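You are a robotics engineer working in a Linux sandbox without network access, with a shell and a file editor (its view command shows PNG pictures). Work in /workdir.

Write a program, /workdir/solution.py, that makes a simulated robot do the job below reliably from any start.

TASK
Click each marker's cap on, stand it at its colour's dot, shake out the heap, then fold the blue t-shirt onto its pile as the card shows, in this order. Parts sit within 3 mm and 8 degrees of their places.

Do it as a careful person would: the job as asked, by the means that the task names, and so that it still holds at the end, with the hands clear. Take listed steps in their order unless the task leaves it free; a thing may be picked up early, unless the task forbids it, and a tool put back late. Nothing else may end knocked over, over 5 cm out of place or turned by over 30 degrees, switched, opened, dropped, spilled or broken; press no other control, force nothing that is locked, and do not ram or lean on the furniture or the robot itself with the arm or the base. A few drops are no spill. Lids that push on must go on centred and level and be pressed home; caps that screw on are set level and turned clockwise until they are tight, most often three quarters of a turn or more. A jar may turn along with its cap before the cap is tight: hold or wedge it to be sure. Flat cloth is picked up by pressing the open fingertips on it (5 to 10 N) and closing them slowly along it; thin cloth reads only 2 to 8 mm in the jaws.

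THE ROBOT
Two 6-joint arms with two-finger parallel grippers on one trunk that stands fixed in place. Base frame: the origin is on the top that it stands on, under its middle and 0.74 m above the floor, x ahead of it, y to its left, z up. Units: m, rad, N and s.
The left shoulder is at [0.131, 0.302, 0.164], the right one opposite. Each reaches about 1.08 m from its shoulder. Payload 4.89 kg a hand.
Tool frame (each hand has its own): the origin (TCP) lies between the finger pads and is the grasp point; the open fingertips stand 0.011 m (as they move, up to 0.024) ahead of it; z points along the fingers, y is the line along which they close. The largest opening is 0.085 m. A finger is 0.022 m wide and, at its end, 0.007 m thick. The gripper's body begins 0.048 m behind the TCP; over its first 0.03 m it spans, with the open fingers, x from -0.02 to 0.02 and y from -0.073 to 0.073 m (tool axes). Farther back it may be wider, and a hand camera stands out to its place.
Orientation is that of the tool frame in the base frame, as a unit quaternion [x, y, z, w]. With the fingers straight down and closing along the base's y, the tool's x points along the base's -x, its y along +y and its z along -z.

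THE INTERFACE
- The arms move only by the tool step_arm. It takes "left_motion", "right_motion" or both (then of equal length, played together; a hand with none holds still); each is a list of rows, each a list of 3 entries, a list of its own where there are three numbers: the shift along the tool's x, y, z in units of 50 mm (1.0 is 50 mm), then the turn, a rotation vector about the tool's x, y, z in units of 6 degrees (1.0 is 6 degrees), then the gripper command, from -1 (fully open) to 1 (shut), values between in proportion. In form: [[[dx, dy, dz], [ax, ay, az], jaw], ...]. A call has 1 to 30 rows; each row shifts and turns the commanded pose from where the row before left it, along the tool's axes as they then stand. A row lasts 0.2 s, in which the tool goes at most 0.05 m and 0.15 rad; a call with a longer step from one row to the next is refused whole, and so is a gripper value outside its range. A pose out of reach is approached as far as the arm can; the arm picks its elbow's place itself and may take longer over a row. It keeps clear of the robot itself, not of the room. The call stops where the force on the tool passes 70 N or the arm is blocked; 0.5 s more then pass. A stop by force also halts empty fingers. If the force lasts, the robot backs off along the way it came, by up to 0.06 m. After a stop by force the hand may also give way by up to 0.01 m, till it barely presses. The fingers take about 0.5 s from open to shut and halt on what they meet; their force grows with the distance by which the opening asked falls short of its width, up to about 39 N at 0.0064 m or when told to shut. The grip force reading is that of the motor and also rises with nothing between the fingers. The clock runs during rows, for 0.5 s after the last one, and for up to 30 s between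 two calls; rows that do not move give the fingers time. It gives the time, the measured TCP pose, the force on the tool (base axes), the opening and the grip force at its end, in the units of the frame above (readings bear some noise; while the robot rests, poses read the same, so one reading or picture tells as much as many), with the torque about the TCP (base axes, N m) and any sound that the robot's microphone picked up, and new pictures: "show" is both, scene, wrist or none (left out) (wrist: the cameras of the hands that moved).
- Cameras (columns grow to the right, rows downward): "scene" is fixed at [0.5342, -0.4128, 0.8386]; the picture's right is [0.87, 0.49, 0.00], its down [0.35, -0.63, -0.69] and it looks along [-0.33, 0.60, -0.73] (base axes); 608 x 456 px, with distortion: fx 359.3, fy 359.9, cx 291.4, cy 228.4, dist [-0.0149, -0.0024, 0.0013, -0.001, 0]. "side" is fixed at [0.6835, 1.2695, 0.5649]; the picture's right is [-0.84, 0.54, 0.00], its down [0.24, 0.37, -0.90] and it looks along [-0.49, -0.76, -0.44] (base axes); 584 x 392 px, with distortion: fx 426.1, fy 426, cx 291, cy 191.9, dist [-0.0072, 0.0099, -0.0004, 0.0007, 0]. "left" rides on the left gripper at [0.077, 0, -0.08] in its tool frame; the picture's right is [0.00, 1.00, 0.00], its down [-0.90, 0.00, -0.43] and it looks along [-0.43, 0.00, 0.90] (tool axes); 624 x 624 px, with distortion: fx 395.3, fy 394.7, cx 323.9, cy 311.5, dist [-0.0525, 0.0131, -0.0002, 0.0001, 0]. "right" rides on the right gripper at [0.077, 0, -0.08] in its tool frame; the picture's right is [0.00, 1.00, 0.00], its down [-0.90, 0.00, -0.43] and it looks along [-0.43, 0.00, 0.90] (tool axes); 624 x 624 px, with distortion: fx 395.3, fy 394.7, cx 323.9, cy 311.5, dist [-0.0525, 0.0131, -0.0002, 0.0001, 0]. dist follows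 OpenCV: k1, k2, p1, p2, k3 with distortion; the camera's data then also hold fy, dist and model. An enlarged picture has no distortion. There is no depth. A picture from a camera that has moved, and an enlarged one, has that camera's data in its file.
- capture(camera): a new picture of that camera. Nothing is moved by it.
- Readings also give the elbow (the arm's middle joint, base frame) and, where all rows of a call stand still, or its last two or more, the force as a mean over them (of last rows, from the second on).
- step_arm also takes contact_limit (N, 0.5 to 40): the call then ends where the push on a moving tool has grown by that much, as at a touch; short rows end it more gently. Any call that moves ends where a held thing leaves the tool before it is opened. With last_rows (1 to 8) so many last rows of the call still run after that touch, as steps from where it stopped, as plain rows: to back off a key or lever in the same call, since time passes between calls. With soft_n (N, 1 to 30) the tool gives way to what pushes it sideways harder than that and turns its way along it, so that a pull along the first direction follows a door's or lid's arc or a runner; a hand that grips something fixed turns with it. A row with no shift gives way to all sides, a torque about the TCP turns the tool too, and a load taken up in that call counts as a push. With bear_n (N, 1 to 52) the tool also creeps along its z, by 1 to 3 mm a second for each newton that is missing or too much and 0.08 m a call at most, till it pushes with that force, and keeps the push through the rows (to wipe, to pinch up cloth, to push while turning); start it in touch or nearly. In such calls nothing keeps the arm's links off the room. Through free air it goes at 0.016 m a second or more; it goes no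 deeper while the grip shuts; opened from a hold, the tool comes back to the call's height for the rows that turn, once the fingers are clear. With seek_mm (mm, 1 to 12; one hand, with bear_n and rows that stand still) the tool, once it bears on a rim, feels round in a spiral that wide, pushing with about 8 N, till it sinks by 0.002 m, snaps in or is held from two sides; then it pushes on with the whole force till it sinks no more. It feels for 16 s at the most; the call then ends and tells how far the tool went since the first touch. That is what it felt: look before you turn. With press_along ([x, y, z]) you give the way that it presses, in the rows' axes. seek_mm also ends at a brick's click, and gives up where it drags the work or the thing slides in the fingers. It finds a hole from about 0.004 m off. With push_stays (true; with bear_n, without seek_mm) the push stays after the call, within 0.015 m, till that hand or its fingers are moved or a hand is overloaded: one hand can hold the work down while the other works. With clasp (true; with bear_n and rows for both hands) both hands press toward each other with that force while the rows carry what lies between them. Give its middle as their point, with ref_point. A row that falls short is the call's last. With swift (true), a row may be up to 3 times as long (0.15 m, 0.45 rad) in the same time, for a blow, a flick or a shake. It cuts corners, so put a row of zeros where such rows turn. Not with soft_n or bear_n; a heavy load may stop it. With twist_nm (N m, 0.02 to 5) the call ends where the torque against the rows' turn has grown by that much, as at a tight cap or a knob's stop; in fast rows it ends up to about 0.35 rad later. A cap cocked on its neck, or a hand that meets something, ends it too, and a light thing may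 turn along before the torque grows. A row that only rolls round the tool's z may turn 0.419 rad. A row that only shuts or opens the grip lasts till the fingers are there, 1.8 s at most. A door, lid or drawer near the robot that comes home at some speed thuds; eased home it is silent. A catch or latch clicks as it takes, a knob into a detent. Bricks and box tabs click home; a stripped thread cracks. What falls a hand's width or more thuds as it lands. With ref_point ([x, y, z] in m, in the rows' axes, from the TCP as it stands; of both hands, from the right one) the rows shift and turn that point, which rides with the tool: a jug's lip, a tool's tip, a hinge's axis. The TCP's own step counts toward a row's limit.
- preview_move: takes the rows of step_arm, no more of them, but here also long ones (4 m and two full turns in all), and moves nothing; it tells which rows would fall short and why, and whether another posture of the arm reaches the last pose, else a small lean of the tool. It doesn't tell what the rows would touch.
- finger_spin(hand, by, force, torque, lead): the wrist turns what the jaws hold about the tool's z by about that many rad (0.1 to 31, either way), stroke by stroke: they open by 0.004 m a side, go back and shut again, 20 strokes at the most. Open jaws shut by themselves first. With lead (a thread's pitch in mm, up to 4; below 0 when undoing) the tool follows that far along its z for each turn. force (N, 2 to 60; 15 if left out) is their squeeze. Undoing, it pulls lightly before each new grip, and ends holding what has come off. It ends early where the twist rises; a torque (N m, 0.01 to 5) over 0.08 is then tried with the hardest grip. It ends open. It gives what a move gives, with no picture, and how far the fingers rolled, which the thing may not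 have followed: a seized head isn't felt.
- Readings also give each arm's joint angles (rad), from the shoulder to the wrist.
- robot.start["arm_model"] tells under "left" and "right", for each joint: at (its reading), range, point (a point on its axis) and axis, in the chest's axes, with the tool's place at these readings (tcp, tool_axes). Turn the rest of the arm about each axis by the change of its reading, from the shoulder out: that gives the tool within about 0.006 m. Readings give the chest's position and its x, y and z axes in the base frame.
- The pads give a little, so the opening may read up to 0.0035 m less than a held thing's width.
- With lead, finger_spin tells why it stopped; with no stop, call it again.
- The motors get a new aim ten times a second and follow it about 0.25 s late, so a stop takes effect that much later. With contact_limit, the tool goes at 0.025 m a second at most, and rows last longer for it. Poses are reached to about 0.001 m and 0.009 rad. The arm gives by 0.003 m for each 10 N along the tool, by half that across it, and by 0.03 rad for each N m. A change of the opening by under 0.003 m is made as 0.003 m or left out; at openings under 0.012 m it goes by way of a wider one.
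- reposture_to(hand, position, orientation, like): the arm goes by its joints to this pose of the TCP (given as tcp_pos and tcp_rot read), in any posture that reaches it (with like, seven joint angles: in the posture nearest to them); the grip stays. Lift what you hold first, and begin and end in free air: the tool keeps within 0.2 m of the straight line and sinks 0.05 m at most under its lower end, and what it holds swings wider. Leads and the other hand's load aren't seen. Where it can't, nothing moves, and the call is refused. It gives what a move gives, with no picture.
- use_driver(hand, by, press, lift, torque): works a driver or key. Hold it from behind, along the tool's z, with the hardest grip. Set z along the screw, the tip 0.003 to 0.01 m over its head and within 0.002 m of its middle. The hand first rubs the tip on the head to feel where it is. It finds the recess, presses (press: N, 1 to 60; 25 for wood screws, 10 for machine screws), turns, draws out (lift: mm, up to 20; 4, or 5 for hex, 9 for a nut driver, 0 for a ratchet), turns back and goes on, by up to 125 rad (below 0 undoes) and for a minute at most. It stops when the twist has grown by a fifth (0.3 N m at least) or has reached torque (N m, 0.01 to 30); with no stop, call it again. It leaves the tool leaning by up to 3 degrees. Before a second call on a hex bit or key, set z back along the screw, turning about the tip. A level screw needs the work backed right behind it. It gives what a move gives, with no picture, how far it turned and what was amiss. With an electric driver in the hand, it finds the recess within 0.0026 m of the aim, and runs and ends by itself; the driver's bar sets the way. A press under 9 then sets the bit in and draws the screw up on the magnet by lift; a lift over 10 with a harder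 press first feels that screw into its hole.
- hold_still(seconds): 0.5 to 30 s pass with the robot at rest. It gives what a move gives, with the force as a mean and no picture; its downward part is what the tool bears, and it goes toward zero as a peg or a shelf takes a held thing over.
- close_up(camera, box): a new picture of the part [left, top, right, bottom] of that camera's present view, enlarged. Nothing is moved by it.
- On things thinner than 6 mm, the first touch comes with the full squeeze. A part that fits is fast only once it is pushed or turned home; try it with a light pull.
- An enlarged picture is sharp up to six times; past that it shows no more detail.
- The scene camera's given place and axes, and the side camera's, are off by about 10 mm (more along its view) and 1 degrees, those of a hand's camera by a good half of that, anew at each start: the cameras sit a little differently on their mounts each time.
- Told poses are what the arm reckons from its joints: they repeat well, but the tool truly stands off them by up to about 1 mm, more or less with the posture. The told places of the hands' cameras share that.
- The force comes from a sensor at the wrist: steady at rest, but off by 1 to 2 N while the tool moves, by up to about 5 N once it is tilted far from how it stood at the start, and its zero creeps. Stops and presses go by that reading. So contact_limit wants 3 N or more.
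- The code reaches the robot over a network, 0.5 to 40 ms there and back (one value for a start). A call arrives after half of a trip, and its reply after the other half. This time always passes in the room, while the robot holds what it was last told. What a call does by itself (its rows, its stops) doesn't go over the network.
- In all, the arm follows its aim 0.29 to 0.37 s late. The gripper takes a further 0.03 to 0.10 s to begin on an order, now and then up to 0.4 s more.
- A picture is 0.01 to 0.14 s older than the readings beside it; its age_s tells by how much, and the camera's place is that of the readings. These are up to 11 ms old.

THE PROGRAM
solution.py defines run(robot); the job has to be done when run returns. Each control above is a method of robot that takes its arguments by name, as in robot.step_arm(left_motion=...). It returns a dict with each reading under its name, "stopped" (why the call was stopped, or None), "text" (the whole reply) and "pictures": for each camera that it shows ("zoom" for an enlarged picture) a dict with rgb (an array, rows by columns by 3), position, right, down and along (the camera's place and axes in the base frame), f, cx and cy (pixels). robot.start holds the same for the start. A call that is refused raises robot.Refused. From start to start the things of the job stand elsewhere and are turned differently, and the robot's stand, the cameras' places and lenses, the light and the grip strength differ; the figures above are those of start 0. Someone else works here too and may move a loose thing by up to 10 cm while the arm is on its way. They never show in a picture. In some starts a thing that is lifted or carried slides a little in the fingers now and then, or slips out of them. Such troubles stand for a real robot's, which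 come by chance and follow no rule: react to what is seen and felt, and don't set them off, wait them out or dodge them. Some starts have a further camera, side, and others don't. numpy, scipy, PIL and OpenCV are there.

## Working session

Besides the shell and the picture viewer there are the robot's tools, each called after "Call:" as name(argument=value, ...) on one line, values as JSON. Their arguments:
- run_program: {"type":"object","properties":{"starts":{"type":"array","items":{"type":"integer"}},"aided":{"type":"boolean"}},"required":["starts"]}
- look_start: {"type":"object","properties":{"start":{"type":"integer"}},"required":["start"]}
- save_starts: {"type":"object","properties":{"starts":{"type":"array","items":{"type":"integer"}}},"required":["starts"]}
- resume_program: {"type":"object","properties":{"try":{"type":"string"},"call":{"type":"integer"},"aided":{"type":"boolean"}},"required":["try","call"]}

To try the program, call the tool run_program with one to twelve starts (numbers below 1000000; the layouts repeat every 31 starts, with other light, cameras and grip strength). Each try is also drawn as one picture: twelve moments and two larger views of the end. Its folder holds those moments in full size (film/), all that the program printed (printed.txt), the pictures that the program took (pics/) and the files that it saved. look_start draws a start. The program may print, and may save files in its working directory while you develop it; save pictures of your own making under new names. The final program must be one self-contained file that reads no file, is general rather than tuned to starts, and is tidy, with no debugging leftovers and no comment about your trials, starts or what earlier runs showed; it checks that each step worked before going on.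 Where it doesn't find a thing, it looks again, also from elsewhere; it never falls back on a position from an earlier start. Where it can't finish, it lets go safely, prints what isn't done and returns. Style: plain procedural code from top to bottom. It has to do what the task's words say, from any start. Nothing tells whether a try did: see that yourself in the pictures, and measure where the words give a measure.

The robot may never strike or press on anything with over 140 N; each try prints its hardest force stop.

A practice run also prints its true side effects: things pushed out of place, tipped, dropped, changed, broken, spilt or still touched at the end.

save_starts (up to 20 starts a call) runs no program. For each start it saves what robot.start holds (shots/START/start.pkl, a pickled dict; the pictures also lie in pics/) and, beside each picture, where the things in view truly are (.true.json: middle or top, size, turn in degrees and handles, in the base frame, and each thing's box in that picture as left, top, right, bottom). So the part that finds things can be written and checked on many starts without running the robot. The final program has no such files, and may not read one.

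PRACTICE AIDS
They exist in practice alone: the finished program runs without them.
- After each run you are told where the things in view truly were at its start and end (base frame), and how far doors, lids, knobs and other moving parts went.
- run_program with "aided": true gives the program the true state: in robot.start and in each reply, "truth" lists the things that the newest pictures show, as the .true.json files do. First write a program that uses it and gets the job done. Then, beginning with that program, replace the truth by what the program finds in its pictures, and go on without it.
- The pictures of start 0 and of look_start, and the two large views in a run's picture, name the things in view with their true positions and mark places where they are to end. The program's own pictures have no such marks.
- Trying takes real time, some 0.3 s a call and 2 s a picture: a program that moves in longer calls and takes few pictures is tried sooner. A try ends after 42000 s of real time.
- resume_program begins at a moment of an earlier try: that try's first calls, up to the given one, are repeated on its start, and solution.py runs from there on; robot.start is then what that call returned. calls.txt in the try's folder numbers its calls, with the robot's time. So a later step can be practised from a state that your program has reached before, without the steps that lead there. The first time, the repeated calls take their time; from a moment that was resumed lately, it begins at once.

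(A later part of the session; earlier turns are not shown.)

```bash
cd /workdir && cat src/base.py src/kin.py
```

```text
import itertools
import math
import numpy as np
import cv2
from scipy import ndimage
from scipy.optimize import least_squares
from scipy.spatial.transform import Rotation as Rot

HANDS = ("left", "right")
X, Y, Z = np.eye(3)
DEG = math.pi / 180
OTHER = {"left": "right", "right": "left"}
OPEN = 0.085
ARM_BASE = np.array([0.06, -0.42, 0.164])
CAMERA = np.array([0.077, 0.0, -0.08])
COLOURS = ("red", "yellow", "green", "purple")
BLOCK_TOP = 0.049
S = {}


class Stuck(Exception):
    pass


def attempt(step, *facts):
    """Does a step that may fail, and tells whether it went through."""
    try:
        step(*facts)
    except Stuck as trouble:
        print(f"Setback: {trouble}.")
        failed(trouble)  #D
        return False
    return True


def unit(v):
    v = np.asarray(v, float)
    return v / max(np.linalg.norm(v), 1e-12)


def vec(x, y, z):
    return np.array([x, y, z], float)


def at(p, z):
    return vec(p[0], p[1], z)


def flat(angle):
    return vec(math.cos(angle), math.sin(angle), 0)


def spin(axis, angle):
    return cv2.Rodrigues(unit(axis) * angle)[0]


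def frame(z, y):
    z = unit(z)
    y = np.asarray(y, float)
    y = unit(y - z * (y @ z))
    return np.column_stack([np.cross(y, z), y, z])


def tool(heading=0.0, tilt=0.0):
    """Fingers leaning from straight down toward the heading (degrees); the camera rides on the heading's side."""
    return spin(Z, heading * DEG) @ spin(Y, -tilt * DEG) @ frame(-Z, -Y)


def begin(robot):
    S.update(robot=robot, last=robot.start, heard="", rods={}, held={}, failures=0, dice=np.random.default_rng(0), shift=np.zeros(3), jaw={h: -1.0 for h in HANDS}, mount={h: np.zeros(6) for h in HANDS},
             table=np.array([[-0.28, -0.53], [0.52, 0.95]]))
    S["block moved"], S["pile moved"] = np.zeros((2, 3))


def call(name, **kw):
    try:
        reply = getattr(S["robot"], name)(**kw)
    except S["robot"].Refused as refusal:
        raise Stuck(f"a call was refused: {refusal}")
    if "left_tcp_pos" in reply:
        S["last"], S["heard"] = reply, reply.get("heard") or S["heard"]
    return reply


def pose(hand):
    r = S["last"]
    return np.array(r[hand + "_tcp_pos"], float), Rot.from_quat(r[hand + "_tcp_rot"]).as_matrix()


def opening(hand):
    return S["last"][hand + "_gripper_width"]


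def force(hand):
    return np.array(S["last"][hand + "_contact_force"], float)


def jaw_of(width):
    return float(np.clip(1 - 2 * width / OPEN, -1, 1))


def tip_ahead(width):
    return float(np.interp(width, [0, 0.02, 0.04, 0.06, OPEN], [0.0235, 0.024, 0.022, 0.018, 0.010]))


def line(a, b, n):
    (p, R), (q, Q) = a[:2], b[:2]
    w = Rot.from_matrix(R.T @ Q).as_rotvec()
    return [(p + (q - p) * k / n, R @ Rot.from_rotvec(w * k / n).as_matrix(), *b[2:]) for k in range(1, n + 1)]


def rows_between(a, b, step, turn):
    return int(max(1, math.ceil(np.linalg.norm(b[0] - a[0]) / step), math.ceil(Rot.from_matrix(a[1].T @ b[1]).magnitude() / turn)))


def rows_of(hand, path):
    (p, R), rows = pose(hand), []
    for q, Q, *width in path:
        if width:
            S["jaw"][hand] = jaw_of(width[0])
        rows.append([(R.T @ (q - p) / 0.05).tolist(), (Rot.from_matrix(R.T @ Q).as_rotvec() / (6 * DEG)).tolist(), S["jaw"][hand]])
        p, R = q, Q
    return rows


def play(paths, **kw):
    count = max(len(path) for path in paths.values())
    for first in range(0, count, 30):
        parts = {h: (path + path[-1:] * (count - len(path)))[first:first + 30] for h, path in paths.items()}
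        reply = call("step_arm", **{h + "_motion": rows_of(h, part) for h, part in parts.items()}, **kw)
        if reply["stopped"] and "contact_limit" in kw:
            return reply
        if reply["stopped"]:
            raise Stuck("a move was stopped: " + reply["stopped"])
        for hand, part in parts.items():
            if f"{hand} hand out of reach" in reply["text"] and np.linalg.norm(pose(hand)[0] - part[-1][0]) > 0.012:
                edge_away(hand)
                raise Stuck("an arm fell short of its goal")
    return reply


def through(stops, step=0.048, turn=0.145):
    """Rows for both hands through a list of stops; each stop maps hands to (place, axes[, opening])."""
    hands = [h for h in HANDS if any(h in s for s in stops)]
    now = {h: pose(h) for h in hands}
    paths = {h: [] for h in hands}
    for stop in stops:
        goal = {h: (np.array(stop[h][0], float), *stop[h][1:]) if h in stop else now[h][:2] for h in hands}
        n = max(rows_between(now[h], goal[h], stop.get("step", step), turn) for h in hands)
        for h in hands:
            paths[h] += line(now[h], goal[h], max(n, stop.get("rows", 1)))
        now = goal
    return paths


def go(*stops, step=0.048, turn=0.145, **kw):
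    goal = {h: kw.pop(h) for h in HANDS if h in kw}
    return play(through(list(stops) or [goal], step, turn), **kw)


FIXED = np.array([[[0.085, -0.217, 0], [0.485, 0.213, 0.009]], [[0.083, -0.217, 0], [0.487, -0.206, 0.021]], [[0.083, 0.202, 0], [0.487, 0.213, 0.021]],
                  [[0.093, 0.023, 0], [0.161, 0.193, BLOCK_TOP]], [[0.22, -0.032, 0], [0.475, 0.19, 0.052]]])
# For each part of an arm, from the shoulder to the fingers: its count of spheres, their radius, and the radius that the robot itself keeps clear.
LINKS = np.array([(3, 0.074, 0.093), (8, 0.06, 0.072), (2, 0.064, 0.089), (10, 0.048, 0.05), (4, 0.046, 0.053), (2, 0.046, 0.053), (6, 0.044, 0.043),
                  (2, 0.028, 0.022), (2, 0.018, 0.018), (1, 0.012, 0.03)])
ARM_RADII, GUARD_RADII = np.repeat(LINKS[:, 1:], LINKS[:, 0].astype(int), axis=0).T
OWN_GUARDS = GUARD_RADII[:, None] + GUARD_RADII
GUARDS = OWN_GUARDS + 0.005
GUARDS[:29, [34, -1]] += 0.028
GUARDS = np.maximum(GUARDS, GUARDS.T)
OWN_GUARDS[26] += 0.009
FOOT_GUARDS = ARM_RADII + 0.072
FOOT_GUARDS[[34, -1]] += 0.039


def dot(a, b):
    return (a * b).sum(-1, keepdims=True)


def arm(hand, p, R):
    """The arm's posture for tool poses: its last joint's angle, its margin to the joint limits, and the middles of spheres that cover it."""
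    mirror = vec(1, 1 if hand == "right" else -1, 1)
    x, y, z, p = R[..., 0] * mirror, R[..., 1] * mirror, R[..., 2] * mirror, p * mirror
    wrist = p - 0.242 * z
    to_x, to_y = dot(wrist - ARM_BASE, X), dot(wrist - ARM_BASE, Y)
    swing = np.arctan2(to_y, to_x) - np.arcsin(np.minimum(1.0, 0.134 / np.hypot(to_x, to_y)))
    out, side = np.cos(swing) * X + np.sin(swing) * Y, np.cos(swing) * Y - np.sin(swing) * X
    link = np.cross(z, side)
    link = link / np.sqrt(dot(link, link) + 1e-12)
    knuckle = wrist - 0.1 * link
    far, high = dot(knuckle - ARM_BASE, out), dot(knuckle - ARM_BASE, Z)
    bend = np.arccos(np.clip((far ** 2 + high ** 2 - 0.425 ** 2 - 0.392 ** 2) / (2 * 0.425 * 0.392), -1, 1))
    lift = np.arctan2(far, high) - np.arctan2(0.392 * np.sin(bend), 0.425 + 0.392 * np.cos(bend))
    pitch = lift + bend + np.arctan2(dot(link, Z), dot(link, out))
    roll = np.arctan2(dot(x, np.cross(link, z)), -dot(x, link))
    margins = [bend - 0.3, 2.8 - bend, lift + 1.6, pitch + 1.1, 4.7 - pitch, np.arccos(np.minimum(np.abs(dot(z, side)), 1)) - 0.3, 3.0 - np.abs(roll),
               swing + 2.85, np.hypot(to_x, to_y) - 0.15]
    upper = np.sin(lift) * out + np.cos(lift) * Z
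    elbow = ARM_BASE + 0.425 * upper
    links = [(ARM_BASE + 0.065 * side, ARM_BASE + 0.143 * side), (ARM_BASE - 0.035 * upper + 0.149 * side, elbow + 0.01 * upper + 0.1 * side),
             (elbow - 0.01 * upper + 0.08 * side, elbow - 0.028 * upper + 0.16 * side), (elbow + 0.005 * side, knuckle - 0.13 * side), (knuckle - 0.135 * side, knuckle - 0.01 * side),
             (knuckle + 0.025 * link, knuckle + 0.068 * link), (wrist - 0.025 * z, wrist + 0.16 * z), (p + 0.04 * x - 0.10 * z, p + 0.08 * x - 0.095 * z),
             (p - 0.055 * y - 0.052 * z, p + 0.055 * y - 0.052 * z), (p, p)]
    middles = np.concatenate([np.linspace(a, b, int(n), axis=-2) for (a, b), n in zip(links, LINKS[:, 0])], axis=-2) * mirror
    return roll[..., 0] * mirror[1], np.min(margins, axis=0)[..., 0], middles


def hand_balls(p, R, width):
    """Spheres that cover the fingers, the gripper's body and its camera."""
    tip, half = tip_ahead(width), width / 2
    finger = [(x * (0.011 - r), half + r, tip - back, r) for back, r in [(0.0036, 0.0036), (0.011, 0.004), (0.02, 0.006), (0.032, 0.008)] for x in (-1, 0, 1)]
    finger += [(0, half + 0.016, tip - 0.05, 0.014), (0, 0.04 + 0.3 * half, -0.055, 0.02), (0, 0.02, -0.07, 0.022)]
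    balls = np.array(finger + [(x, -y, z, r) for x, y, z, r in finger] + [(0, 0, -0.11, 0.044), (0, 0, -0.16, 0.044), (0.08, 0, -0.09, 0.028), (0.05, 0, -0.10, 0.025)])
    return p[..., None, :] + balls[:, :3] @ np.swapaxes(R, -1, -2), balls[:, 3]


def boxes():
    placed = FIXED + S["shift"]
    placed[3] += S["block moved"]
    placed[4] += S["pile moved"]
    return placed


def clutter(centres, radii, but=(), tall=False):
    """How far these spheres keep from the table and from what is on it, or only from the tall things."""
    x, y, z = np.moveaxis(centres, -1, 0)
    outside = np.maximum(boxes()[:, 0] - centres[..., None, :], centres[..., None, :] - boxes()[:, 1])
    far = [(np.linalg.norm(np.maximum(outside, 0), axis=-1) + np.minimum(outside.max(-1), 0)).min(-1)]
    if not tall:
        far += [z + 0.04 * (y > S["table"][1, 1] + radii), np.hypot(x, y) - np.where(z < 0.14, 0.056, 0.03), np.hypot(x - ARM_BASE[0], np.abs(y) + ARM_BASE[1]) - 0.08]
    for key, rod in S["rods"].items():
        if key not in but and (rod["kind"] == "standing" or not tall):
            reach = rod["length"] / 2 - 0.005
            along = np.clip(dot(centres - rod["centre"], rod["axis"]), -reach, reach + 0.03 * (rod["kind"] == "marker"))
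            far.append(np.linalg.norm(centres - rod["centre"] - along * rod["axis"], axis=-1) - 0.01)
    return (np.min(far, axis=0) - radii).min(-1)


def apart(c, d, guards=GUARDS):
    """The gap between two sets of spheres; by default, those of the two arms."""
    squares = dot(c, c) + np.swapaxes(dot(d, d), -1, -2) - 2 * c @ np.swapaxes(d, -1, -2)
    return (np.sqrt(np.maximum(squares, 0)) - guards).min((-1, -2))


def gaps(margin, c):
    """How far an arm keeps from its limits, the walls, the table, the things on it, the leaning card, itself and the robot's fixed parts."""
    (x, y, z), r, (low, high) = np.moveaxis(c[..., :-1, :], -1, 0), ARM_RADII[:-1], S["table"]
    bases = np.hypot(np.hypot(c[..., 0] - ARM_BASE[0], np.abs(c[..., 1]) + ARM_BASE[1]), np.maximum(c[..., 2] - 0.18, 0)) - FOOT_GUARDS
    around = np.min([x - low[0], y - low[1], z + 0.04 * (y > high[1] + r), np.hypot(x, y) - np.where(z - r / 2 < 0.12, 0.055, 0.028)], axis=0) - r
    card = np.hypot(np.maximum(0.89 * x + 0.45 * z + 0.027, z - 0.285).clip(0), (np.abs(y - S["shift"][1] - 0.18) - 0.275).clip(0)) - r + 0.015
    itself = apart(c[..., 26:, :], c[..., :11, :], OWN_GUARDS[26:, :11])
    return np.min([margin / 2, around.min(-1), bases[..., 20:].min(-1), clutter(c[..., :-1, :], r, tall=True), card[..., 13:].min(-1), itself], axis=0)


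def room(hand, p, R, other=None):
    _, margin, c = arm(hand, p, R)
    return np.minimum(gaps(margin, c), apart(c, arm(OTHER[hand], *(other or pose(OTHER[hand]))[:2])[2]))


def stacked(poses):
    return np.array([q[0] for q in poses]), np.array([q[1] for q in poses])


def sweep(hand, a, b, n):
    """n poses from a to b on a straight line; the tool rolls the way round that its last joint allows."""
    (p, R), (q, Q) = a[:2], b[:2]
    first, last = arm(hand, p, R)[0], arm(hand, q, Q)[0]
    lean = np.cross(R[:, 2], Q[:, 2])
    angle = math.atan2(np.linalg.norm(lean), R[:, 2] @ Q[:, 2])
    parts = np.arange(1, n + 1) / n
    poses = [(p + (q - p) * t, spin(lean, angle * t) @ R) for t in parts]
    rolls = first + (last - first) * parts - arm(hand, *stacked(poses))[0]
    return [(place, axes @ spin(Z, roll), *b[2:]) for (place, axes), roll in zip(poses, rolls)]


def route(hand, now, stops):
    """Rows from a pose through the stops, short enough for the tool's speed."""
    path = []
    for stop in stops:
        n = rows_between(now, stop, 0.048, 0.14)
        while True:
            leg = sweep(hand, now, stop, n)
            if all(rows_between(a, b, 0.049, 0.148) == 1 for a, b in zip([now] + leg, leg)) or n > 90:
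                break
            n += max(1, n // 4)
        path, now = path + leg, stop
    return path


def leeway(hand, poses, other):
    """For each pose, the room that the arm has and how far the hand, with a rod that it holds, keeps from the things on the table."""
    p, R = stacked(poses)
    free = np.minimum(room(hand, p, R, other), clutter(*hand_balls(p, R, max(opening(hand), *poses[-1][2:], 0))))
    if hand in S["held"]:
        free = np.minimum(free, clutter(p[:, None] + np.linspace(*ends(S["held"][hand]), 8) @ np.swapaxes(R, 1, 2), 0.012))
    return free


def free_way(hand, start, goal, other, high):
    """Rows through free air between two poses: straight if there is room, else by ever wider detours. None if there is no way."""
    enough = min(0.015, max(leeway(hand, [start, goal], other).min(), 0) - 0.003)
    best, dice, (halfway, axes) = (enough - 0.008, None), np.random.default_rng(0), sweep(hand, start, goal[:2], 2)[0]
    for wide in [0, *np.linspace(0.04, 0.45, 150)]:
        level, back = high + dice.uniform(0, wide / 2), dice.choice([0, min(wide, 0.1)])
        first, last = ([(at(p - back * R[:, 2], level), R, *width)] * bool(p[2] < level - 0.002) for p, R, *width in (start[:2], goal))
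        place = halfway + wide * unit(dice.normal(size=3))
        middle = [(at(place, max(place[2], level)), spin(dice.normal(size=3), dice.uniform(0, 1.5 * wide)) @ axes)] * bool(wide)
        if wide and leeway(hand, middle, other)[0] < enough:
            continue
        path = route(hand, start, first + middle + last + [goal])
        best = max(best, (leeway(hand, path, other).min(), path), key=lambda b: b[0])
        if best[0] >= enough:
            break
    return best[1]


def edge_away(hand):
    """Eases a hand that is hemmed in a little way toward more room, along a line that the robot allows."""
    p, R = pose(hand)
    if leeway(hand, [(p, R)], None)[0] < 0.02:
        lines = [line((p, R), (p - 0.04 * tool(heading, tilt)[:, 2], R), 8) for tilt in (20, 45, 70, 90) for heading in range(0, 360, 30)]
        for path in sorted(lines, key=lambda path: -leeway(hand, path, None).mean())[:24]:
            motion = {hand + "_motion": rows_of(hand, path)}
            if "fall short" not in call("preview_move", **motion)["text"]:
                return call("step_arm", **motion, contact_limit=6)


def travel(hand, p, R, *width, high=0.0):
    path = free_way(hand, pose(hand), (np.array(p, float), R, *width), pose(OTHER[hand]), high)
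    if path is None:
        edge_away(hand)
        raise Stuck(f"the {hand} arm finds no free way")
    return play({hand: path})


def rest():
    return vec(0.42, -0.06, 0.28) + S["shift"], tool(130, 10)


def approach(goals):
    """The hands through free air to their poses: together if there is room, else one after the other."""
    paths = {h: route(h, pose(h), [g]) for h, g in goals.items()}
    if len(paths) == 2:
        count = max(len(p) for p in paths.values())
        paths = {h: p + p[-1:] * (count - len(p)) for h, p in paths.items()}
        if min(leeway(h, paths[h], stacked(paths[OTHER[h]])).min() for h in HANDS) > 0.01:
            return play(paths)
    moves = sorted(goals.items(), key=lambda move: -min(room(move[0], *move[1][:2]), 0.03))
    for order in [moves, moves[::-1], [("right", rest())] + sorted(moves, key=lambda move: move[0])][:len(moves) * 2 - 1]:
        now, paths = {h: pose(h) for h in HANDS}, []
        for hand, goal in order:
            paths.append(room(hand, *goal[:2], now[OTHER[hand]]) > 0 and free_way(hand, now[hand], goal, now[OTHER[hand]], 0.08))
            now[hand] = goal
            if not paths[-1]:
                break
        else:
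            return [play({hand: path}) for (hand, _), path in zip(order, paths)]
    raise Stuck("the arms find no free way")
```

```bash
cd /workdir && cat src/cloth.py src/main.py; sed -n 205,222p src/shirt.py
```

```text
FILM = set()  #D
LAYER = 0.0008
LEANS = np.array([(heading, tilt) for heading in range(0, 360, 20) for tilt in (-30, -15, 0, 15, 30, 45, 58)], float)


def fingers_at(point, R, width=0.0):
    """The tool's place at which the lowest edge of the fingertips is at the point."""
    return np.array(point, float) - R[..., 2] * tip_ahead(width) + R[..., 0] * 0.011 * np.clip(R[..., 2:, 0] / 0.25, -1, 1)


def tip_of(hand):
    p, R = pose(hand)
    return p - fingers_at(np.zeros(3), R, opening(hand))


def lean_of(hand):
    R = pose(hand)[1]
    return np.array([math.atan2(-R[0, 1], R[1, 1]) / DEG + 180, math.asin(R[2, 0]) / DEG])


def options(hand, point, leans, sway):
    """The poses with these leans that bring the fingertips to the point and leave the arm room."""
    R = sway @ Rot.from_euler("ZY", leans * [1, -1], degrees=True).as_matrix() @ tool()
    p = fingers_at(point, R)
    roll, margin, spheres = arm(hand, p, R)
    table = {"p": p, "R": R, "roll": roll, "spheres": spheres, "free": gaps(margin, spheres), "lean": leans}
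    return {key: column[table["free"] > 0.003] for key, column in table.items()}


def cramp(gap):
    return (np.maximum(0.03 - gap, 0) / 0.012) ** 4


def plan(given, closing=None, slant=0.0, spacing=0.09):
    """Legs of tool poses that take each hand's fingertips along its track, with room for both arms. A track's points are (x, y, z)
    or (x, y, z, degrees by which the hand has turned). The hands go on from where they are; or, given the ways in which their fingers
    should close at the second point, they begin at the first."""
    tracks = {h: np.array([np.r_[point, 0][:4] for point in [tip_of(h)] * (closing is None) + list(t)]) for h, t in given.items()}
    lengths = np.max([np.linalg.norm(np.diff(t, axis=0) * [1, 1, 1, 0.002], axis=1) for t in tracks.values()], axis=0)
    marks = np.r_[0, np.cumsum(np.maximum(np.ceil(lengths / spacing), 1))].astype(int)
    points = {h: np.transpose([np.interp(np.arange(marks[-1] + 1), marks, column) for column in t.T]) for h, t in tracks.items()}
    stages, total = [], 0
    for k in range(marks[-1] + 1):
        stage, cost = {}, {}
        for hand in HANDS:
            if hand not in tracks or (k == 0 and closing is None):
                p, R = pose(hand)
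                roll, _, spheres = arm(hand, p[None], R[None])
                stage[hand] = {"p": p[None], "R": R[None], "roll": roll, "spheres": spheres, "free": np.ones(1), "lean": lean_of(hand)[None], "turned": 0}
            else:
                first = lean_of(hand)[0] if closing is None else math.atan2(closing[hand][1], closing[hand][0]) / DEG + 90
                sway = spin(np.cross(Z, closing[hand]), slant) if closing and k <= marks[1] else np.eye(3)
                stage[hand] = options(hand, points[hand][k, :3], LEANS + [first + points[hand][k, 3], 0], sway) | {"turned": points[hand][k, 3]}
            if not len(stage[hand]["p"]):
                raise Stuck("an arm can't reach the shirt")
            cost[hand] = cramp(stage[hand]["free"]) + 0.3 * (stage[hand]["lean"][:, 1] / 30) ** 2
            if hand in tracks and k > 0:
                cost[hand] = cost[hand] + 8 * np.sin((stage[hand]["lean"][:, 0] - first - points[hand][k, 3]) * DEG) ** 2
            if k == marks[1] and hand in (closing or ()):
                cost[hand] = cost[hand] + 2 * (stage[hand]["lean"][:, 1] / 30) ** 2 + 20 * np.cross(stage[hand]["R"][:, :, 1], closing[hand])[:, 2] ** 2
        gap = np.array([apart(spheres, stage["right"]["spheres"]) for spheres in stage["left"]["spheres"]])
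        here = cost["left"][:, None] + cost["right"] + cramp(gap) + 1e6 * (gap < 0.003) * (k > 0 or closing is not None)
        for hand in HANDS * (k > 0):
            now, before = stage[hand], stages[-1][hand]
            change = np.abs((now["lean"] - before["lean"][:, None] - [now["turned"] - before["turned"], 0] + 180) % 360 - 180) / [20, 15]
            jump = (change.max(-1) > 1.6) | (np.abs(now["roll"] - before["roll"][:, None]) > 2)
            ways = total[:, None, :] + (2 * (change ** 2).sum(-1) + 1e6 * jump)[:, :, None]
            now["from"], total = ways.argmin(0).T, ways.min(0).T
        total = total + here
        stages.append(stage)
    i, j = np.unravel_index(total.argmin(), total.shape)
    poses = []
    for stage in stages[::-1]:
        poses.insert(0, {h: (stage[h]["p"][n], stage[h]["R"][n]) for h, n in zip(HANDS, (i, j))})
        if "from" in stage["left"]:
            j = stage["right"]["from"][i, j]
            i = stage["left"]["from"][j, i]
    between = [arm(h, *stacked([q for a, b in zip(poses, poses[1:]) for q in line(a[h], b[h], 3)]))[2] for h in HANDS]
    if spacing > 0.04 and (total.min() >= 1e6 or apart(*between).min() < 0.003):
        return plan(given, closing, slant, 0.03)
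    if total.min() >= 1e6:
        raise Stuck("the arms have no room for a move with the shirt")
    S["plan cost"] = total.min()  #D
    return [[{h: stop[h] for h in tracks} for stop in poses[a:b]] for a, b in zip(np.r_[0, marks[:-1] + 1], marks + 1)][closing is None:]


def follow(legs, step=0.048, **kw):
    """Plays planned legs with the shirt in hand."""
    reply = go(*sum(legs, []), step=step, **kw)
    if any(opening(h) < LAYER for h in legs[0][0]):
        raise Stuck("the shirt slipped out of the fingers")
    return reply


def stroked(track, stroke):
    """The track with two more points: to stroke the edge flat once it is let go, and to rise from it."""
    end = np.r_[track[-1], 0][:4]
    return list(track) + [end + np.r_[stroke, 0], end + np.r_[stroke + 0.07 * Z, 0]]


def lay(legs, step, width=0.028):
    """Carries the shirt along all but the last two legs, opens the fingers and goes on along those."""
    *carry, stroke, rise = legs
    follow(carry, step)
    film("over", FILM)  #D
    FILM and truth("over")  #D
    opened = {h: (0.7 * p + 0.3 * stroke[-1][h][0], R, width) for h, (p, R) in carry[-1][-1].items()}
    go(opened | {"rows": 3}, stroke[-1] | {"step": 0.012}, *rise)


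def press(poses, width, push):
    """Lowers the open fingertips to these poses and presses them on the cloth."""
    go(*({h: (p + 0.011 / R[2, 2] * R[:, 2] + above * Z, R, width) for h, (p, R) in poses.items()} | {"step": step} for above, step in [(0.016, 0.035), (0, 0.009)]))
    unloaded, short = {h: force(h) for h in poses}, list(poses)
    for _ in range(3):
        go({h: pose(h) for h in short} | {"rows": 3}, bear_n=push)
        print("press", *[f"{h[0]} {(unloaded[h] - force(h)) @ pose(h)[1][:, 2]:.1f} {tip_of(h)[2]:.4f}" for h in short])  #D
        short = [h for h in short if (unloaded[h] - force(h)) @ pose(h)[1][:, 2] < 0.55 * push]
        if not short:
            break


def slide(moves):
    """Presses on the cloth and draws it along the table; each hand has its spot, its shift and the way along which its fingers stand."""
    tracks = {h: [spot + 0.07 * Z, spot, spot + shift, spot + shift + 0.05 * Z] for h, (spot, shift, _) in moves.items()}
    hover, down, _, rise = plan(tracks, {h: way for h, (_, _, way) in moves.items()})
    approach({h: (p, R, 0.02) for h, (p, R) in hover[0].items()})
    press(down[-1], 0.02, 7)
    go({h: (pose(h)[0] + shift, pose(h)[1]) for h, (_, shift, _) in moves.items()}, step=0.006, bear_n=7)
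    say("slide " + " ".join(f"{h[0]}{lean_of(h).round()} {moves[h][1][:2]}" for h in moves))  #D
    go({h: (pose(h)[0] + 0.015 * Z, pose(h)[1]) for h in moves}, *rise)


def gather(poses, width):
    """Presses the fingertips on the cloth and closes them along it."""
    press(poses, width, 10)
    go(*({h: (*pose(h), gap) for h in poses} for gap in np.r_[np.linspace(width, 0.015, 4)[1:], 0, 0]), bear_n=10)


def sweep_up(poses, width, closing):
    """Pins a thick edge with the inner fingers while the outer ones skim along and sweep it up; for that the hands lean more as they close."""
    def closed_to(gap, above=0.0):
        lean, stop = min(0.0098 / (gap + 0.007), 0.27), {}
        for hand, (p, R) in poses.items():
            out = closing[hand]
            tips = p - fingers_at(np.zeros(3), R) - (width - gap) / 2 * out + (above + (gap / 2 + 0.007) * lean) * Z
            R = spin(np.cross(Z, out), lean + R[2, 1] * np.sign(R[:, 1] @ out)) @ R
            stop[hand] = fingers_at(tips, R, gap), R, gap * (gap > 0.01)
        return stop

    go(closed_to(width, 0.025), closed_to(width) | {"step": 0.009})
    say("on")  #D
    film("on", FILM & set(closing))  #D
    go(*map(closed_to, np.r_[np.linspace(width, 0.015, 8)[1:], 0.007, 0.007]), bear_n=10)
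    film("took", FILM & set(closing))  #D


def pinch(tracks, closing, width=0.028, slant=0.0, layers=2):
    """Pinches so many layers at the cloth's edge, at the first point of each hand's track, and farther in if it gets too few.
    The fingers close along the given ways out of the cloth. Gives the legs that are planned from there on."""
    hover, down, *legs = plan({h: [t[0] + 0.07 * Z] + t for h, t in tracks.items()}, closing, slant)
    approach({h: (p, R, width) for h, (p, R) in hover[0].items()})
    for farther in (0, 0.004, 0.009):
        poses = {h: (down[-1][h][0] - farther * out, down[-1][h][1]) for h, out in closing.items()}
        if farther:
            release(0.02, closing)
        if layers > 2:
            sweep_up(poses, width, closing)
        else:
            gather(poses, width + farther)
        say("pinch " + " ".join(f"{h[0]}{lean_of(h).round()}" for h in tracks) + f" cost {S['plan cost']:.0f}")  #D
        closing = {h: out for h, out in closing.items() if opening(h) < (0.65 * layers + 0.4) * LAYER}
        if not closing:
            return legs
    raise Stuck("the fingers didn't get hold of the shirt")


def release(width, hands):
    go({h: (*pose(h), width) for h in hands} | {"rows": 3}, {h: (pose(h)[0] + 0.05 * (tip_of(h)[2] < 0.12) * Z, pose(h)[1]) for h in hands} | {"step": 0.026})


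def shake(hands, size, n):
    now = {h: pose(h) for h in hands}
    follow([[{h: (p - Z * down, R) for h, (p, R) in now.items()} for down in [size, 0] * n + [0, 0]]], step=0.14, swift=True)


def put_block_back():
    """Slides the marker block to where it stood at first, and looks whether the markers still stand in it."""
    approach({"left": ASIDE, "right": (*rest(), OPEN)})
    find_block()
    slide_block(np.zeros(3))
    for colour in COLOURS:
        if (colour, "standing") in S["rods"] and not stands(colour):
            del S["rods"][colour, "standing"]


def let_go():
    attempt(put_shirt_down)
    attempt(release, 0.04, HANDS)
    attempt(approach, {"left": ASIDE, "right": (*PARK["right"], OPEN)})


def run(robot):
    begin(robot)
    prepare()  #D
    folded = False
    if attempt(set_up_cameras) or attempt(set_up_cameras):
        attempt(place_markers)
        folded = not loose_markers() and attempt(fold_shirt)
        attempt(put_block_back)
        if folded and loose_markers():
            attempt(place_markers)
            attempt(put_block_back)
    for colour in loose_markers():
        print(f"Not done: the {colour} marker doesn't stand capped at its dot.")
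    if not folded:
        print("Not done: the blue t-shirt isn't folded onto its pile.")
    let_go()
    print("RESULT", loose_markers(), folded, S["last"]["time"])  #D
        ahead = 0.09 * down * (math.sin(slope * DEG) * Z - math.cos(slope * DEG) * out)
        tracks["right"].append(np.r_[point, along - right_angle])
        left = point + (span - max(0.012, span - 0.366) * down) * unit(0.35 * flat(along * DEG) + ahead)
        tracks["left"].append(np.r_[off_foot(left, 0.145), along - left_angle + 35 * down])
    return {h: stroked(track, -0.03 * out) for h, track in tracks.items()}


def spread(m, lie, side):
    """Lifts the shirt by the hem corner and the sleeve of this side, shakes it and draws it flat. Taken by its outer side, it is turned over.
    The more it lay doubled, the wider it is stretched."""
    (cuff, off_cuff), hem, armpit = cuff_hold(m, lie, side, 0.345), hem_hold(m, lie, side), on_shirt(lie, *HALF_SHIRT[2] * [1, side])
    wide = np.interp(len(m["points"]) * CELL ** 2, [0.13, 0.16], [0.392, 0.373])
    span, free = min(np.linalg.norm(hem - armpit) + np.linalg.norm(cuff - armpit), 0.365), clear_of_shoulder([(hem + cuff) / 2])
    drawing = drawing_in(span, lie[2] / DEG, lie[2] / DEG - 35 * side)
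    tracks = {h: [spot, spot + free, at(spot + free + 0.03 * X, 0.22)] + drawing[h] for h, spot in [("right", hem), ("left", cuff)]}
    follow(pinch(tracks, {"right": side * ways(lie)[1], "left": off_cuff})[:3])
    legs = plan(drawing_in(stretch(wide), 93, 93))
    print("span", span, np.linalg.norm(tip_of("left") - tip_of("right")), force("left"), force("right"), len(m["points"]) * CELL ** 2)  #D
```

```bash
cd /workdir && cut -c1-220 runs/093_start414/log.txt | grep -v "^TRUTH" | tail -120
```

```text
press r 10.0 0.0013 l 9.4 0.0027
[pinch r[117.  31.] l[193. -30.] cost 70] t=696.3 wall=2025 | l [0.026, 0.679, 0.029] F[-0.1, 0.1, 10.3] w0.0030 | r [0.168, 0.35, 0.027] F[-1.2, -0.5, 11.0] w0.0000
press r -0.4 0.0021
press r 10.5 0.0013
[pinch r[118.  30.] l[193. -30.] cost 70] t=704.3 wall=2128 | l [0.026, 0.679, 0.029] F[-0.5, 0.5, 10.2] w0.0030 | r [0.172, 0.35, 0.027] F[-0.3, 0.1, 10.5] w0.0000
press r 0.5 0.0031
press r 11.9 0.0013
[pinch r[118.  30.] l[193. -30.] cost 70] t=712.4 wall=2233 | l [0.026, 0.679, 0.029] F[-0.5, 0.3, 10.4] w0.0030 | r [0.177, 0.35, 0.027] F[0.5, -2.3, 11.6] w0.0000
Setback: the fingers didn't get hold of the shirt.
STUCK the fingers didn't get hold of the shirt ['fold', 'fold_side', 'pinch'] 712.4
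[stuck] t=728.0 wall=2275 | l [-0.1, 0.898, 0.298] F[0.8, -0.3, -0.2] w0.0847 | r [0.331, 0.363, 0.374] F[-0.9, 1.6, 1.2] w0.0851
   truth stuck {'corners': [[0.475, 0.406, 0.002], [0.529, 0.781, 0.008], [0.007, 0.699, 0.009], [0.138, 0.354, 0.006]], 'top_z': 0.016, 'own_corners': [[0.462, 0.404, 0.008], [0.146, 0.358, 0.002], [0.007, 0.696, 0.001]
open [0.317 0.379 1.706] [0.348 0.4   1.85 ] 0.95 print 0.0 | 1 97 1.00 | -1 97 1.00 rim 0.044
[flatter] t=737.0 wall=2286 | l [-0.1, 0.897, 0.296] F[1.5, -0.1, 0.3] w0.0847 | r [0.33, 0.363, 0.375] F[-0.4, 1.8, 1.4] w0.0851
   truth flatter {'corners': [[0.475, 0.406, 0.002], [0.529, 0.781, 0.008], [0.007, 0.699, 0.009], [0.138, 0.354, 0.006]], 'top_z': 0.016, 'own_corners': [[0.462, 0.404, 0.008], [0.146, 0.358, 0.002], [0.007, 0.696, 0.00
open [0.317 0.379 1.703] [0.348 0.4   1.85 ] 0.94 print 0.0 | 1 97 1.00 | -1 97 1.00 rim 0.044
press r 2.8 0.0035 l 7.3 0.0031
press r 7.9 0.0033
[pinch r[96. 15.] l[241.  15.] cost 118] t=748.6 wall=2350 | l [0.505, 0.759, 0.029] F[-0.9, 0.0, 10.0] w0.0033 | r [0.468, 0.425, 0.029] F[-2.1, 1.2, 10.8] w0.0019
span 0.3594446362006724 0.3720650555776065 [ 0.3 -1.2 -0.8] [-1.3  3.4  2.8] 0.175148
[flat] t=773.9 wall=2590 | l [-0.099, 0.901, 0.299] F[0.9, -0.5, 0.4] w0.0851 | r [0.331, 0.363, 0.373] F[-0.4, 1.6, 1.1] w0.0851
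   truth flat {'corners': [[0.499, 0.436, 0.002], [0.498, 0.812, 0.009], [-0.032, 0.686, 0.006], [0.173, 0.351, 0.006]], 'top_z': 0.016, 'own_corners': [[0.173, 0.351, 0.006], [0.493, 0.436, 0.01], [0.498, 0.812, 0.009],
open [0.327 0.39  1.817] [0.348 0.4   1.85 ] 0.00 print 9.0 | 1 104 1.00 | -1 103 0.84 rim 0.036
press r 2.1 0.0036 l 4.7 0.0032
press r 6.5 0.0030 l 10.9 0.0030
[pinch r[104.  30.] l[249.  15.] cost 120] t=789.9 wall=2730 | l [0.496, 0.791, 0.029] F[-0.4, -0.3, 11.1] w0.0019 | r [0.49, 0.448, 0.029] F[-2.7, 0.3, 11.8] w0.0041
span 0.365 0.3723209841915491 [ 0.8 -0.5 -0.7] [-1.5  3.7  2.4] 0.178972
[flat] t=816.8 wall=2935 | l [-0.101, 0.901, 0.302] F[0.6, -0.6, -0.2] w0.0847 | r [0.331, 0.364, 0.375] F[-0.3, 1.7, 1.3] w0.0851
   truth flat {'corners': [[0.504, 0.42, 0.002], [0.529, 0.811, 0.005], [-0.002, 0.698, 0.004], [0.176, 0.352, 0.014]], 'top_z': 0.014, 'own_corners': [[0.494, 0.42, 0.008], [0.176, 0.352, 0.014], [-0.002, 0.698, 0.004],
open [0.338 0.386 1.767] [0.348 0.4   1.85 ] 0.98 print 0.0 | 1 105 1.00 | -1 101 1.00 rim 0.040
press r 3.1 0.0031 l 3.4 0.0030
press r 7.5 0.0029 l 9.3 0.0026
[pinch r[161.  45.] l[336.  30.] cost 78] t=831.5 wall=3004 | l [0.028, 0.668, 0.028] F[1.4, 1.4, 13.0] w0.0022 | r [0.182, 0.363, 0.027] F[1.6, 3.8, 12.7] w0.0022
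[one] t=853.9 wall=3212 | l [-0.1, 0.899, 0.298] F[1.0, -0.3, 0.0] w0.0851 | r [0.331, 0.363, 0.374] F[-0.4, 1.9, 1.4] w0.0851
   truth one {'corners': [[0.505, 0.414, 0.002], [0.525, 0.806, 0.007], [0.174, 0.839, 0.002], [0.27, 0.363, 0.014]], 'top_z': 0.036, 'own_corners': [[0.496, 0.413, 0.008], [0.335, 0.426, 0.011], [0.309, 0.769, 0.01], [0
check -1 [0.342 0.379 1.783] 0.86 1.00 -0.013 0.014
press r 3.6 0.0032 l 6.2 0.0031
press r 9.0 0.0032
[pinch r[102.  30.] l[247.  15.] cost 18] t=866.9 wall=3298 | l [0.507, 0.755, 0.029] F[-0.3, 0.3, 12.0] w0.0019 | r [0.494, 0.431, 0.029] F[-2.2, -0.1, 13.4] w0.0022
[strip] t=881.8 wall=3385 | l [-0.1, 0.898, 0.297] F[0.6, -0.2, 0.1] w0.0851 | r [0.33, 0.363, 0.375] F[-0.4, 1.3, 1.2] w0.0851
   truth strip {'corners': [[0.425, 0.398, 0.003], [0.336, 0.847, 0.007], [0.153, 0.806, 0.007], [0.277, 0.362, 0.014]], 'top_z': 0.036, 'own_corners': [[0.353, 0.385, 0.007], [0.339, 0.424, 0.012], [0.296, 0.76, 0.016],
check 1 [0.341 0.374 1.772] 0.93 0.94 -0.007 0.019
[bare] t=884.1 wall=3388 | l [-0.1, 0.9, 0.3] F[0.6, -0.8, -0.2] w0.0851 | r [0.397, 0.102, 0.35] F[-0.6, 1.6, 1.0] w0.0851
   truth bare {'corners': [[0.425, 0.398, 0.003], [0.336, 0.847, 0.007], [0.153, 0.806, 0.007], [0.277, 0.362, 0.014]], 'top_z': 0.036, 'own_corners': [[0.353, 0.385, 0.007], [0.339, 0.424, 0.012], [0.296, 0.76, 0.016], 
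pile [ 0.    -0.002  0.   ] 180.0 (227.99996948242188, 201.99996948242188) (np.float64(-0.04658470474346571), np.float64(-0.006194548378839979))
press r 4.6 0.0036 l 0.9 0.0040
press r 8.1 0.0030 l 7.6 0.0030
[pinch r[146.  15.] l[236.  30.] cost 26] t=906.2 wall=3512 | l [0.415, 0.403, 0.029] F[-2.1, 1.0, 13.1] w0.0063 | r [0.28, 0.377, 0.03] F[0.9, 2.5, 11.0] w0.0056
[dragged] t=912.3 wall=3580 | l [0.434, 0.21, 0.259] F[0.2, -0.2, 0.1] w0.0030 | r [0.301, 0.206, 0.253] F[0.7, -0.3, 0.2] w0.0037
   truth dragged {'corners': [[0.451, 0.172, 0.074], [0.426, 0.409, 0.005], [0.234, 0.393, 0.002], [0.253, 0.153, 0.086]], 'top_z': 0.25, 'own_corners': [[0.377, 0.2, 0.227], [0.322, 0.257, 0.182], [0.37, 0.335, 0.025], 
collar (np.float64(0.4740468187351646), np.float64(-0.027931793407275037)) 96.0 0.002292376779807924 (np.float64(0.4729098541051763), np.float64(-0.026123758424258296))
sides [np.float64(-0.09447500000000005), np.float64(0.10847500000000009)]
Setback: the arms find no free way.
STUCK the arms find no free way ['fold', 'fold_hem', 'inspect_pile', 'pile_view', 'approach'] 926.8
[stuck] t=941.4 wall=3755 | l [-0.101, 0.899, 0.301] F[0.8, -0.2, 0.2] w0.0851 | r [0.331, 0.363, 0.376] F[-0.4, 1.6, 0.8] w0.0847
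   truth stuck {'corners': [[0.454, 0.031, 0.031], [0.439, 0.251, 0.057], [0.243, 0.234, 0.056], [0.255, 0.018, 0.016]], 'top_z': 0.097, 'own_corners': [[0.4, 0.211, 0.074], [0.292, 0.171, 0.069], [0.38, 0.171, 0.064], [
[stereo] t=947.5 wall=3761 | l [-0.1, 0.9, 0.3] F[0.6, 0.0, 0.2] w0.0851 | r [0.474, 0.179, 0.273] F[-0.3, 0.8, -0.1] w0.0847
   truth stereo {'corners': [[0.454, 0.031, 0.031], [0.439, 0.251, 0.057], [0.243, 0.234, 0.056], [0.255, 0.018, 0.016]], 'top_z': 0.097, 'own_corners': [[0.4, 0.211, 0.074], [0.292, 0.171, 0.069], [0.38, 0.171, 0.064], 
press l 1.5 0.0617
press l 6.5 0.0584
Setback: a move was stopped: stopped in row 3 (left hand): the held thing left the tool; the commanded pose is now the measured one.
STUCK a move was stopped: stopped in row 3 (left hand): the held thing left the tool; the commanded pose is now the measured one ['shake_out', 'pinch', 'gather', 'go', 'play'] 964.0
[stuck] t=977.6 wall=3869 | l [-0.099, 0.904, 0.302] F[0.3, -0.1, 0.4] w0.0851 | r [0.329, 0.363, 0.375] F[0.0, 1.4, 1.3] w0.0851
   truth stuck {'corners': [[0.453, 0.03, 0.019], [0.439, 0.25, 0.06], [0.243, 0.234, 0.056], [0.254, 0.018, 0.028]], 'top_z': 0.096, 'own_corners': [[0.395, 0.21, 0.074], [0.292, 0.17, 0.069], [0.38, 0.169, 0.065], [0.2
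[stereo] t=984.5 wall=3875 | l [-0.101, 0.899, 0.3] F[0.5, -0.2, 0.4] w0.0851 | r [0.474, 0.179, 0.273] F[-0.2, 0.7, 0.1] w0.0851
   truth stereo {'corners': [[0.453, 0.03, 0.019], [0.439, 0.25, 0.06], [0.243, 0.234, 0.056], [0.254, 0.018, 0.028]], 'top_z': 0.096, 'own_corners': [[0.395, 0.21, 0.074], [0.292, 0.17, 0.069], [0.38, 0.169, 0.065], [0.
Setback: the arms have no room for a move with the shirt.
STUCK the arms have no room for a move with the shirt ['shake_out', 'pinch', 'plan', 'plan'] 987.6
[stuck] t=999.8 wall=3887 | l [-0.099, 0.899, 0.298] F[1.1, -0.2, 0.2] w0.0851 | r [0.331, 0.364, 0.373] F[0.1, 1.1, 0.8] w0.0851
   truth stuck {'corners': [[0.453, 0.03, 0.019], [0.439, 0.25, 0.06], [0.243, 0.234, 0.056], [0.254, 0.018, 0.028]], 'top_z': 0.096, 'own_corners': [[0.395, 0.21, 0.074], [0.292, 0.17, 0.069], [0.38, 0.169, 0.065], [0.2
[stereo] t=1006.0 wall=3892 | l [-0.1, 0.9, 0.3] F[-0.1, -0.3, -0.5] w0.0851 | r [0.474, 0.179, 0.274] F[-0.6, 0.8, 0.0] w0.0851
   truth stereo {'corners': [[0.453, 0.03, 0.019], [0.439, 0.25, 0.06], [0.243, 0.234, 0.056], [0.254, 0.018, 0.028]], 'top_z': 0.096, 'own_corners': [[0.395, 0.21, 0.074], [0.292, 0.17, 0.069], [0.38, 0.169, 0.065], [0.
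press l 0.9 0.0626
press l 7.1 0.0595
[pinch l[270.  45.] cost 25] t=1025.8 wall=4042 | l [0.378, 0.112, 0.082] F[-0.2, 3.2, 9.5] w0.0063 | r [0.42, 0.04, 0.28] F[-0.1, 1.2, 0.6] w0.0851
turn -55.0 [214.804   0.041]
[hang] t=1038.7 wall=4167 | l [0.393, 0.462, 0.682] F[0.5, -0.5, -1.3] w0.0030 | r [0.393, 0.056, 0.379] F[-1.3, 2.7, 3.7] w0.0851
   truth hang {'corners': [[0.488, 0.482, 0.387], [0.427, 0.547, 0.603], [0.322, 0.487, 0.346], [0.398, 0.381, 0.576]], 'top_z': 0.681, 'own_corners': [[0.454, 0.536, 0.583], [0.416, 0.528, 0.469], [0.35, 0.482, 0.241], 
[hang] t=1042.6 wall=4201 | l [0.393, 0.462, 0.681] F[-0.2, -0.7, -0.9] w0.0030 | r [0.393, 0.057, 0.379] F[-1.7, 3.0, 3.5] w0.0851
   truth hang {'corners': [[0.487, 0.482, 0.386], [0.427, 0.547, 0.603], [0.325, 0.49, 0.345], [0.398, 0.381, 0.575]], 'top_z': 0.681, 'own_corners': [[0.454, 0.537, 0.582], [0.416, 0.526, 0.468], [0.353, 0.485, 0.24], [
[tail] t=1049.8 wall=4268 | l [0.296, 0.729, 0.144] F[0.6, -0.9, 0.1] w0.0030 | r [0.386, 0.376, 0.246] F[-0.3, 1.4, 1.8] w0.0851
   truth tail {'corners': [[0.425, 0.441, 0.014], [0.325, 0.797, 0.093], [0.282, 0.716, 0.082], [0.366, 0.428, 0.012]], 'top_z': 0.141, 'own_corners': [[0.369, 0.771, 0.036], [0.36, 0.642, 0.001], [0.368, 0.43, 0.005], [
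press r 0.7 0.0056
press r 6.8 0.0040
[pinch r[240. -15.] cost 32] t=1061.7 wall=4379 | l [0.296, 0.728, 0.144] F[0.4, -0.7, 0.1] w0.0030 | r [0.416, 0.449, 0.03] F[-1.5, 1.4, 9.9] w0.0030
length 0.39800000000000024 span 0.387660926908882 [ 0.5 -0.9 -0.8] [-0.7  1.7  2. ] [214.913  -0.328] [239.998 -29.759]
[diag] t=1089.6 wall=4550 | l [-0.1, 0.899, 0.299] F[0.6, -0.5, 0.3] w0.0851 | r [0.331, 0.364, 0.374] F[-0.1, 1.8, 1.5] w0.0851
   truth diag {'corners': [[0.399, 0.378, 0.003], [0.256, 0.735, 0.003], [0.061, 0.7, 0.008], [0.096, 0.511, 0.024]], 'top_z': 0.047, 'own_corners': [[0.177, 0.695, 0.026], [0.247, 0.732, 0.002], [0.392, 0.371, 0.008], [
open [0.245 0.252 1.781] [0.348 0.4   1.85 ] 0.00 print 9.0 | 1 133 0.00 | -1 138 0.00 rim -0.096
any -1 [0.49  0.471 2.405] -0.15005476451259614
any 1 [0.372 0.326 2.503] -0.39307228915662623
any -1 [0.49  0.471 2.405] -0.15005476451259614
any 1 [0.372 0.326 2.503] -0.39307228915662623
press l 2.4 0.0034
press l 8.6 0.0030
[pinch l[144.   0.] cost 0] t=1105.0 wall=4588 | l [0.25, 0.728, 0.027] F[0.1, -1.4, 6.2] w0.0022 | r [0.42, 0.04, 0.279] F[0.1, 1.5, 0.3] w0.0851
turn 70.81294150394288 [215.022  -0.006]
[hang] t=1117.0 wall=4649 | l [0.389, 0.466, 0.681] F[0.6, -0.8, -0.9] w0.0022 | r [0.389, 0.06, 0.378] F[-1.2, 2.8, 3.6] w0.0851
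   truth hang {'corners': [[0.452, 0.404, 0.176], [0.44, 0.526, 0.243], [0.338, 0.532, 0.12], [0.331, 0.381, 0.323]], 'top_z': 0.669, 'own_corners': [[0.427, 0.423, 0.349], [0.383, 0.462, 0.656], [0.417, 0.445, 0.265], [
[tail] t=1124.1 wall=4689 | l [0.278, 0.776, 0.232] F[0.6, -0.6, 0.2] w0.0022 | r [0.387, 0.376, 0.246] F[-0.2, 1.0, 1.4] w0.0851
   truth tail {'corners': [[0.472, 0.393, 0.007], [0.294, 0.787, 0.204], [0.237, 0.739, 0.092], [0.327, 0.426, 0.008]], 'top_z': 0.219, 'own_corners': [[0.305, 0.586, 0.013], [0.271, 0.772, 0.206], [0.385, 0.485, 0.017],
press r 1.0 0.0045
press r 6.2 0.0034
[pinch r[35. 15.] cost 7] t=1140.7 wall=4786 | l [0.278, 0.776, 0.232] F[0.8, -0.9, 0.2] w0.0022 | r [0.467, 0.404, 0.029] F[-0.9, 0.7, 11.0] w0.0022
length 0.5380000000000004 span 0.5313281648387945 [ 0.1 -1.9 -1.3] [0.8 2.2 2.1] [215.022   0.144] [35.557 45.198]
[diag] t=1171.3 wall=4895 | l [-0.1, 0.899, 0.299] F[0.4, -0.4, -0.6] w0.0851 | r [0.331, 0.363, 0.375] F[-0.2, 0.9, 1.2] w0.0847
   truth diag {'corners': [[0.497, 0.541, 0.003], [0.267, 0.837, 0.002], [-0.037, 0.703, 0.006], [0.319, 0.344, 0.012]], 'top_z': 0.021, 'own_corners': [[0.246, 0.829, 0.002], [-0.033, 0.718, 0.009], [0.322, 0.639, 0.011
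open [0.254 0.344 1.57 ] [0.348 0.4   1.85 ] 0.36 print 0.0 | 1 96 0.00 | -1 80 0.00 rim 0.031
any -1 [0.111 0.767 5.101] 1.0
Setback: the shirt isn't folded.
STUCK the shirt isn't folded ['fold_shirt'] 1171.3
block [-1.056 -0.11  -2.039 -0.145] 0.00044588125169525705
[slid] t=1193.1 wall=4919 | l [-0.1, 0.9, 0.3] F[0.5, -1.0, -0.6] w0.0851 | r [0.129, 0.132, 0.032] F[-0.8, 1.3, 2.4] w0.0681
block [0.039 1.317 1.162 1.339] 0.0009873171865705521
stands red 1.0 ([0.12, 0.149, 0.083], 0) ([0.128, 0.21, 0.029], 0) [0.12  0.15  0.049]
stands yellow 1.0 ([0.12, 0.19, 0.083], 0) ([0.128, 0.21, 0.029], 0) [0.121 0.19  0.049]
stands green 1.0 ([0.12, 0.229, 0.083], 0) ([0.128, 0.21, 0.029], 0) [0.121 0.23  0.049]
stands purple 1.0 ([0.119, 0.27, 0.083], 0) ([0.128, 0.21, 0.029], 0) [0.121 0.27  0.049]
Not done: the blue t-shirt isn't folded onto its pile.
RESULT [] False 1212.8
```

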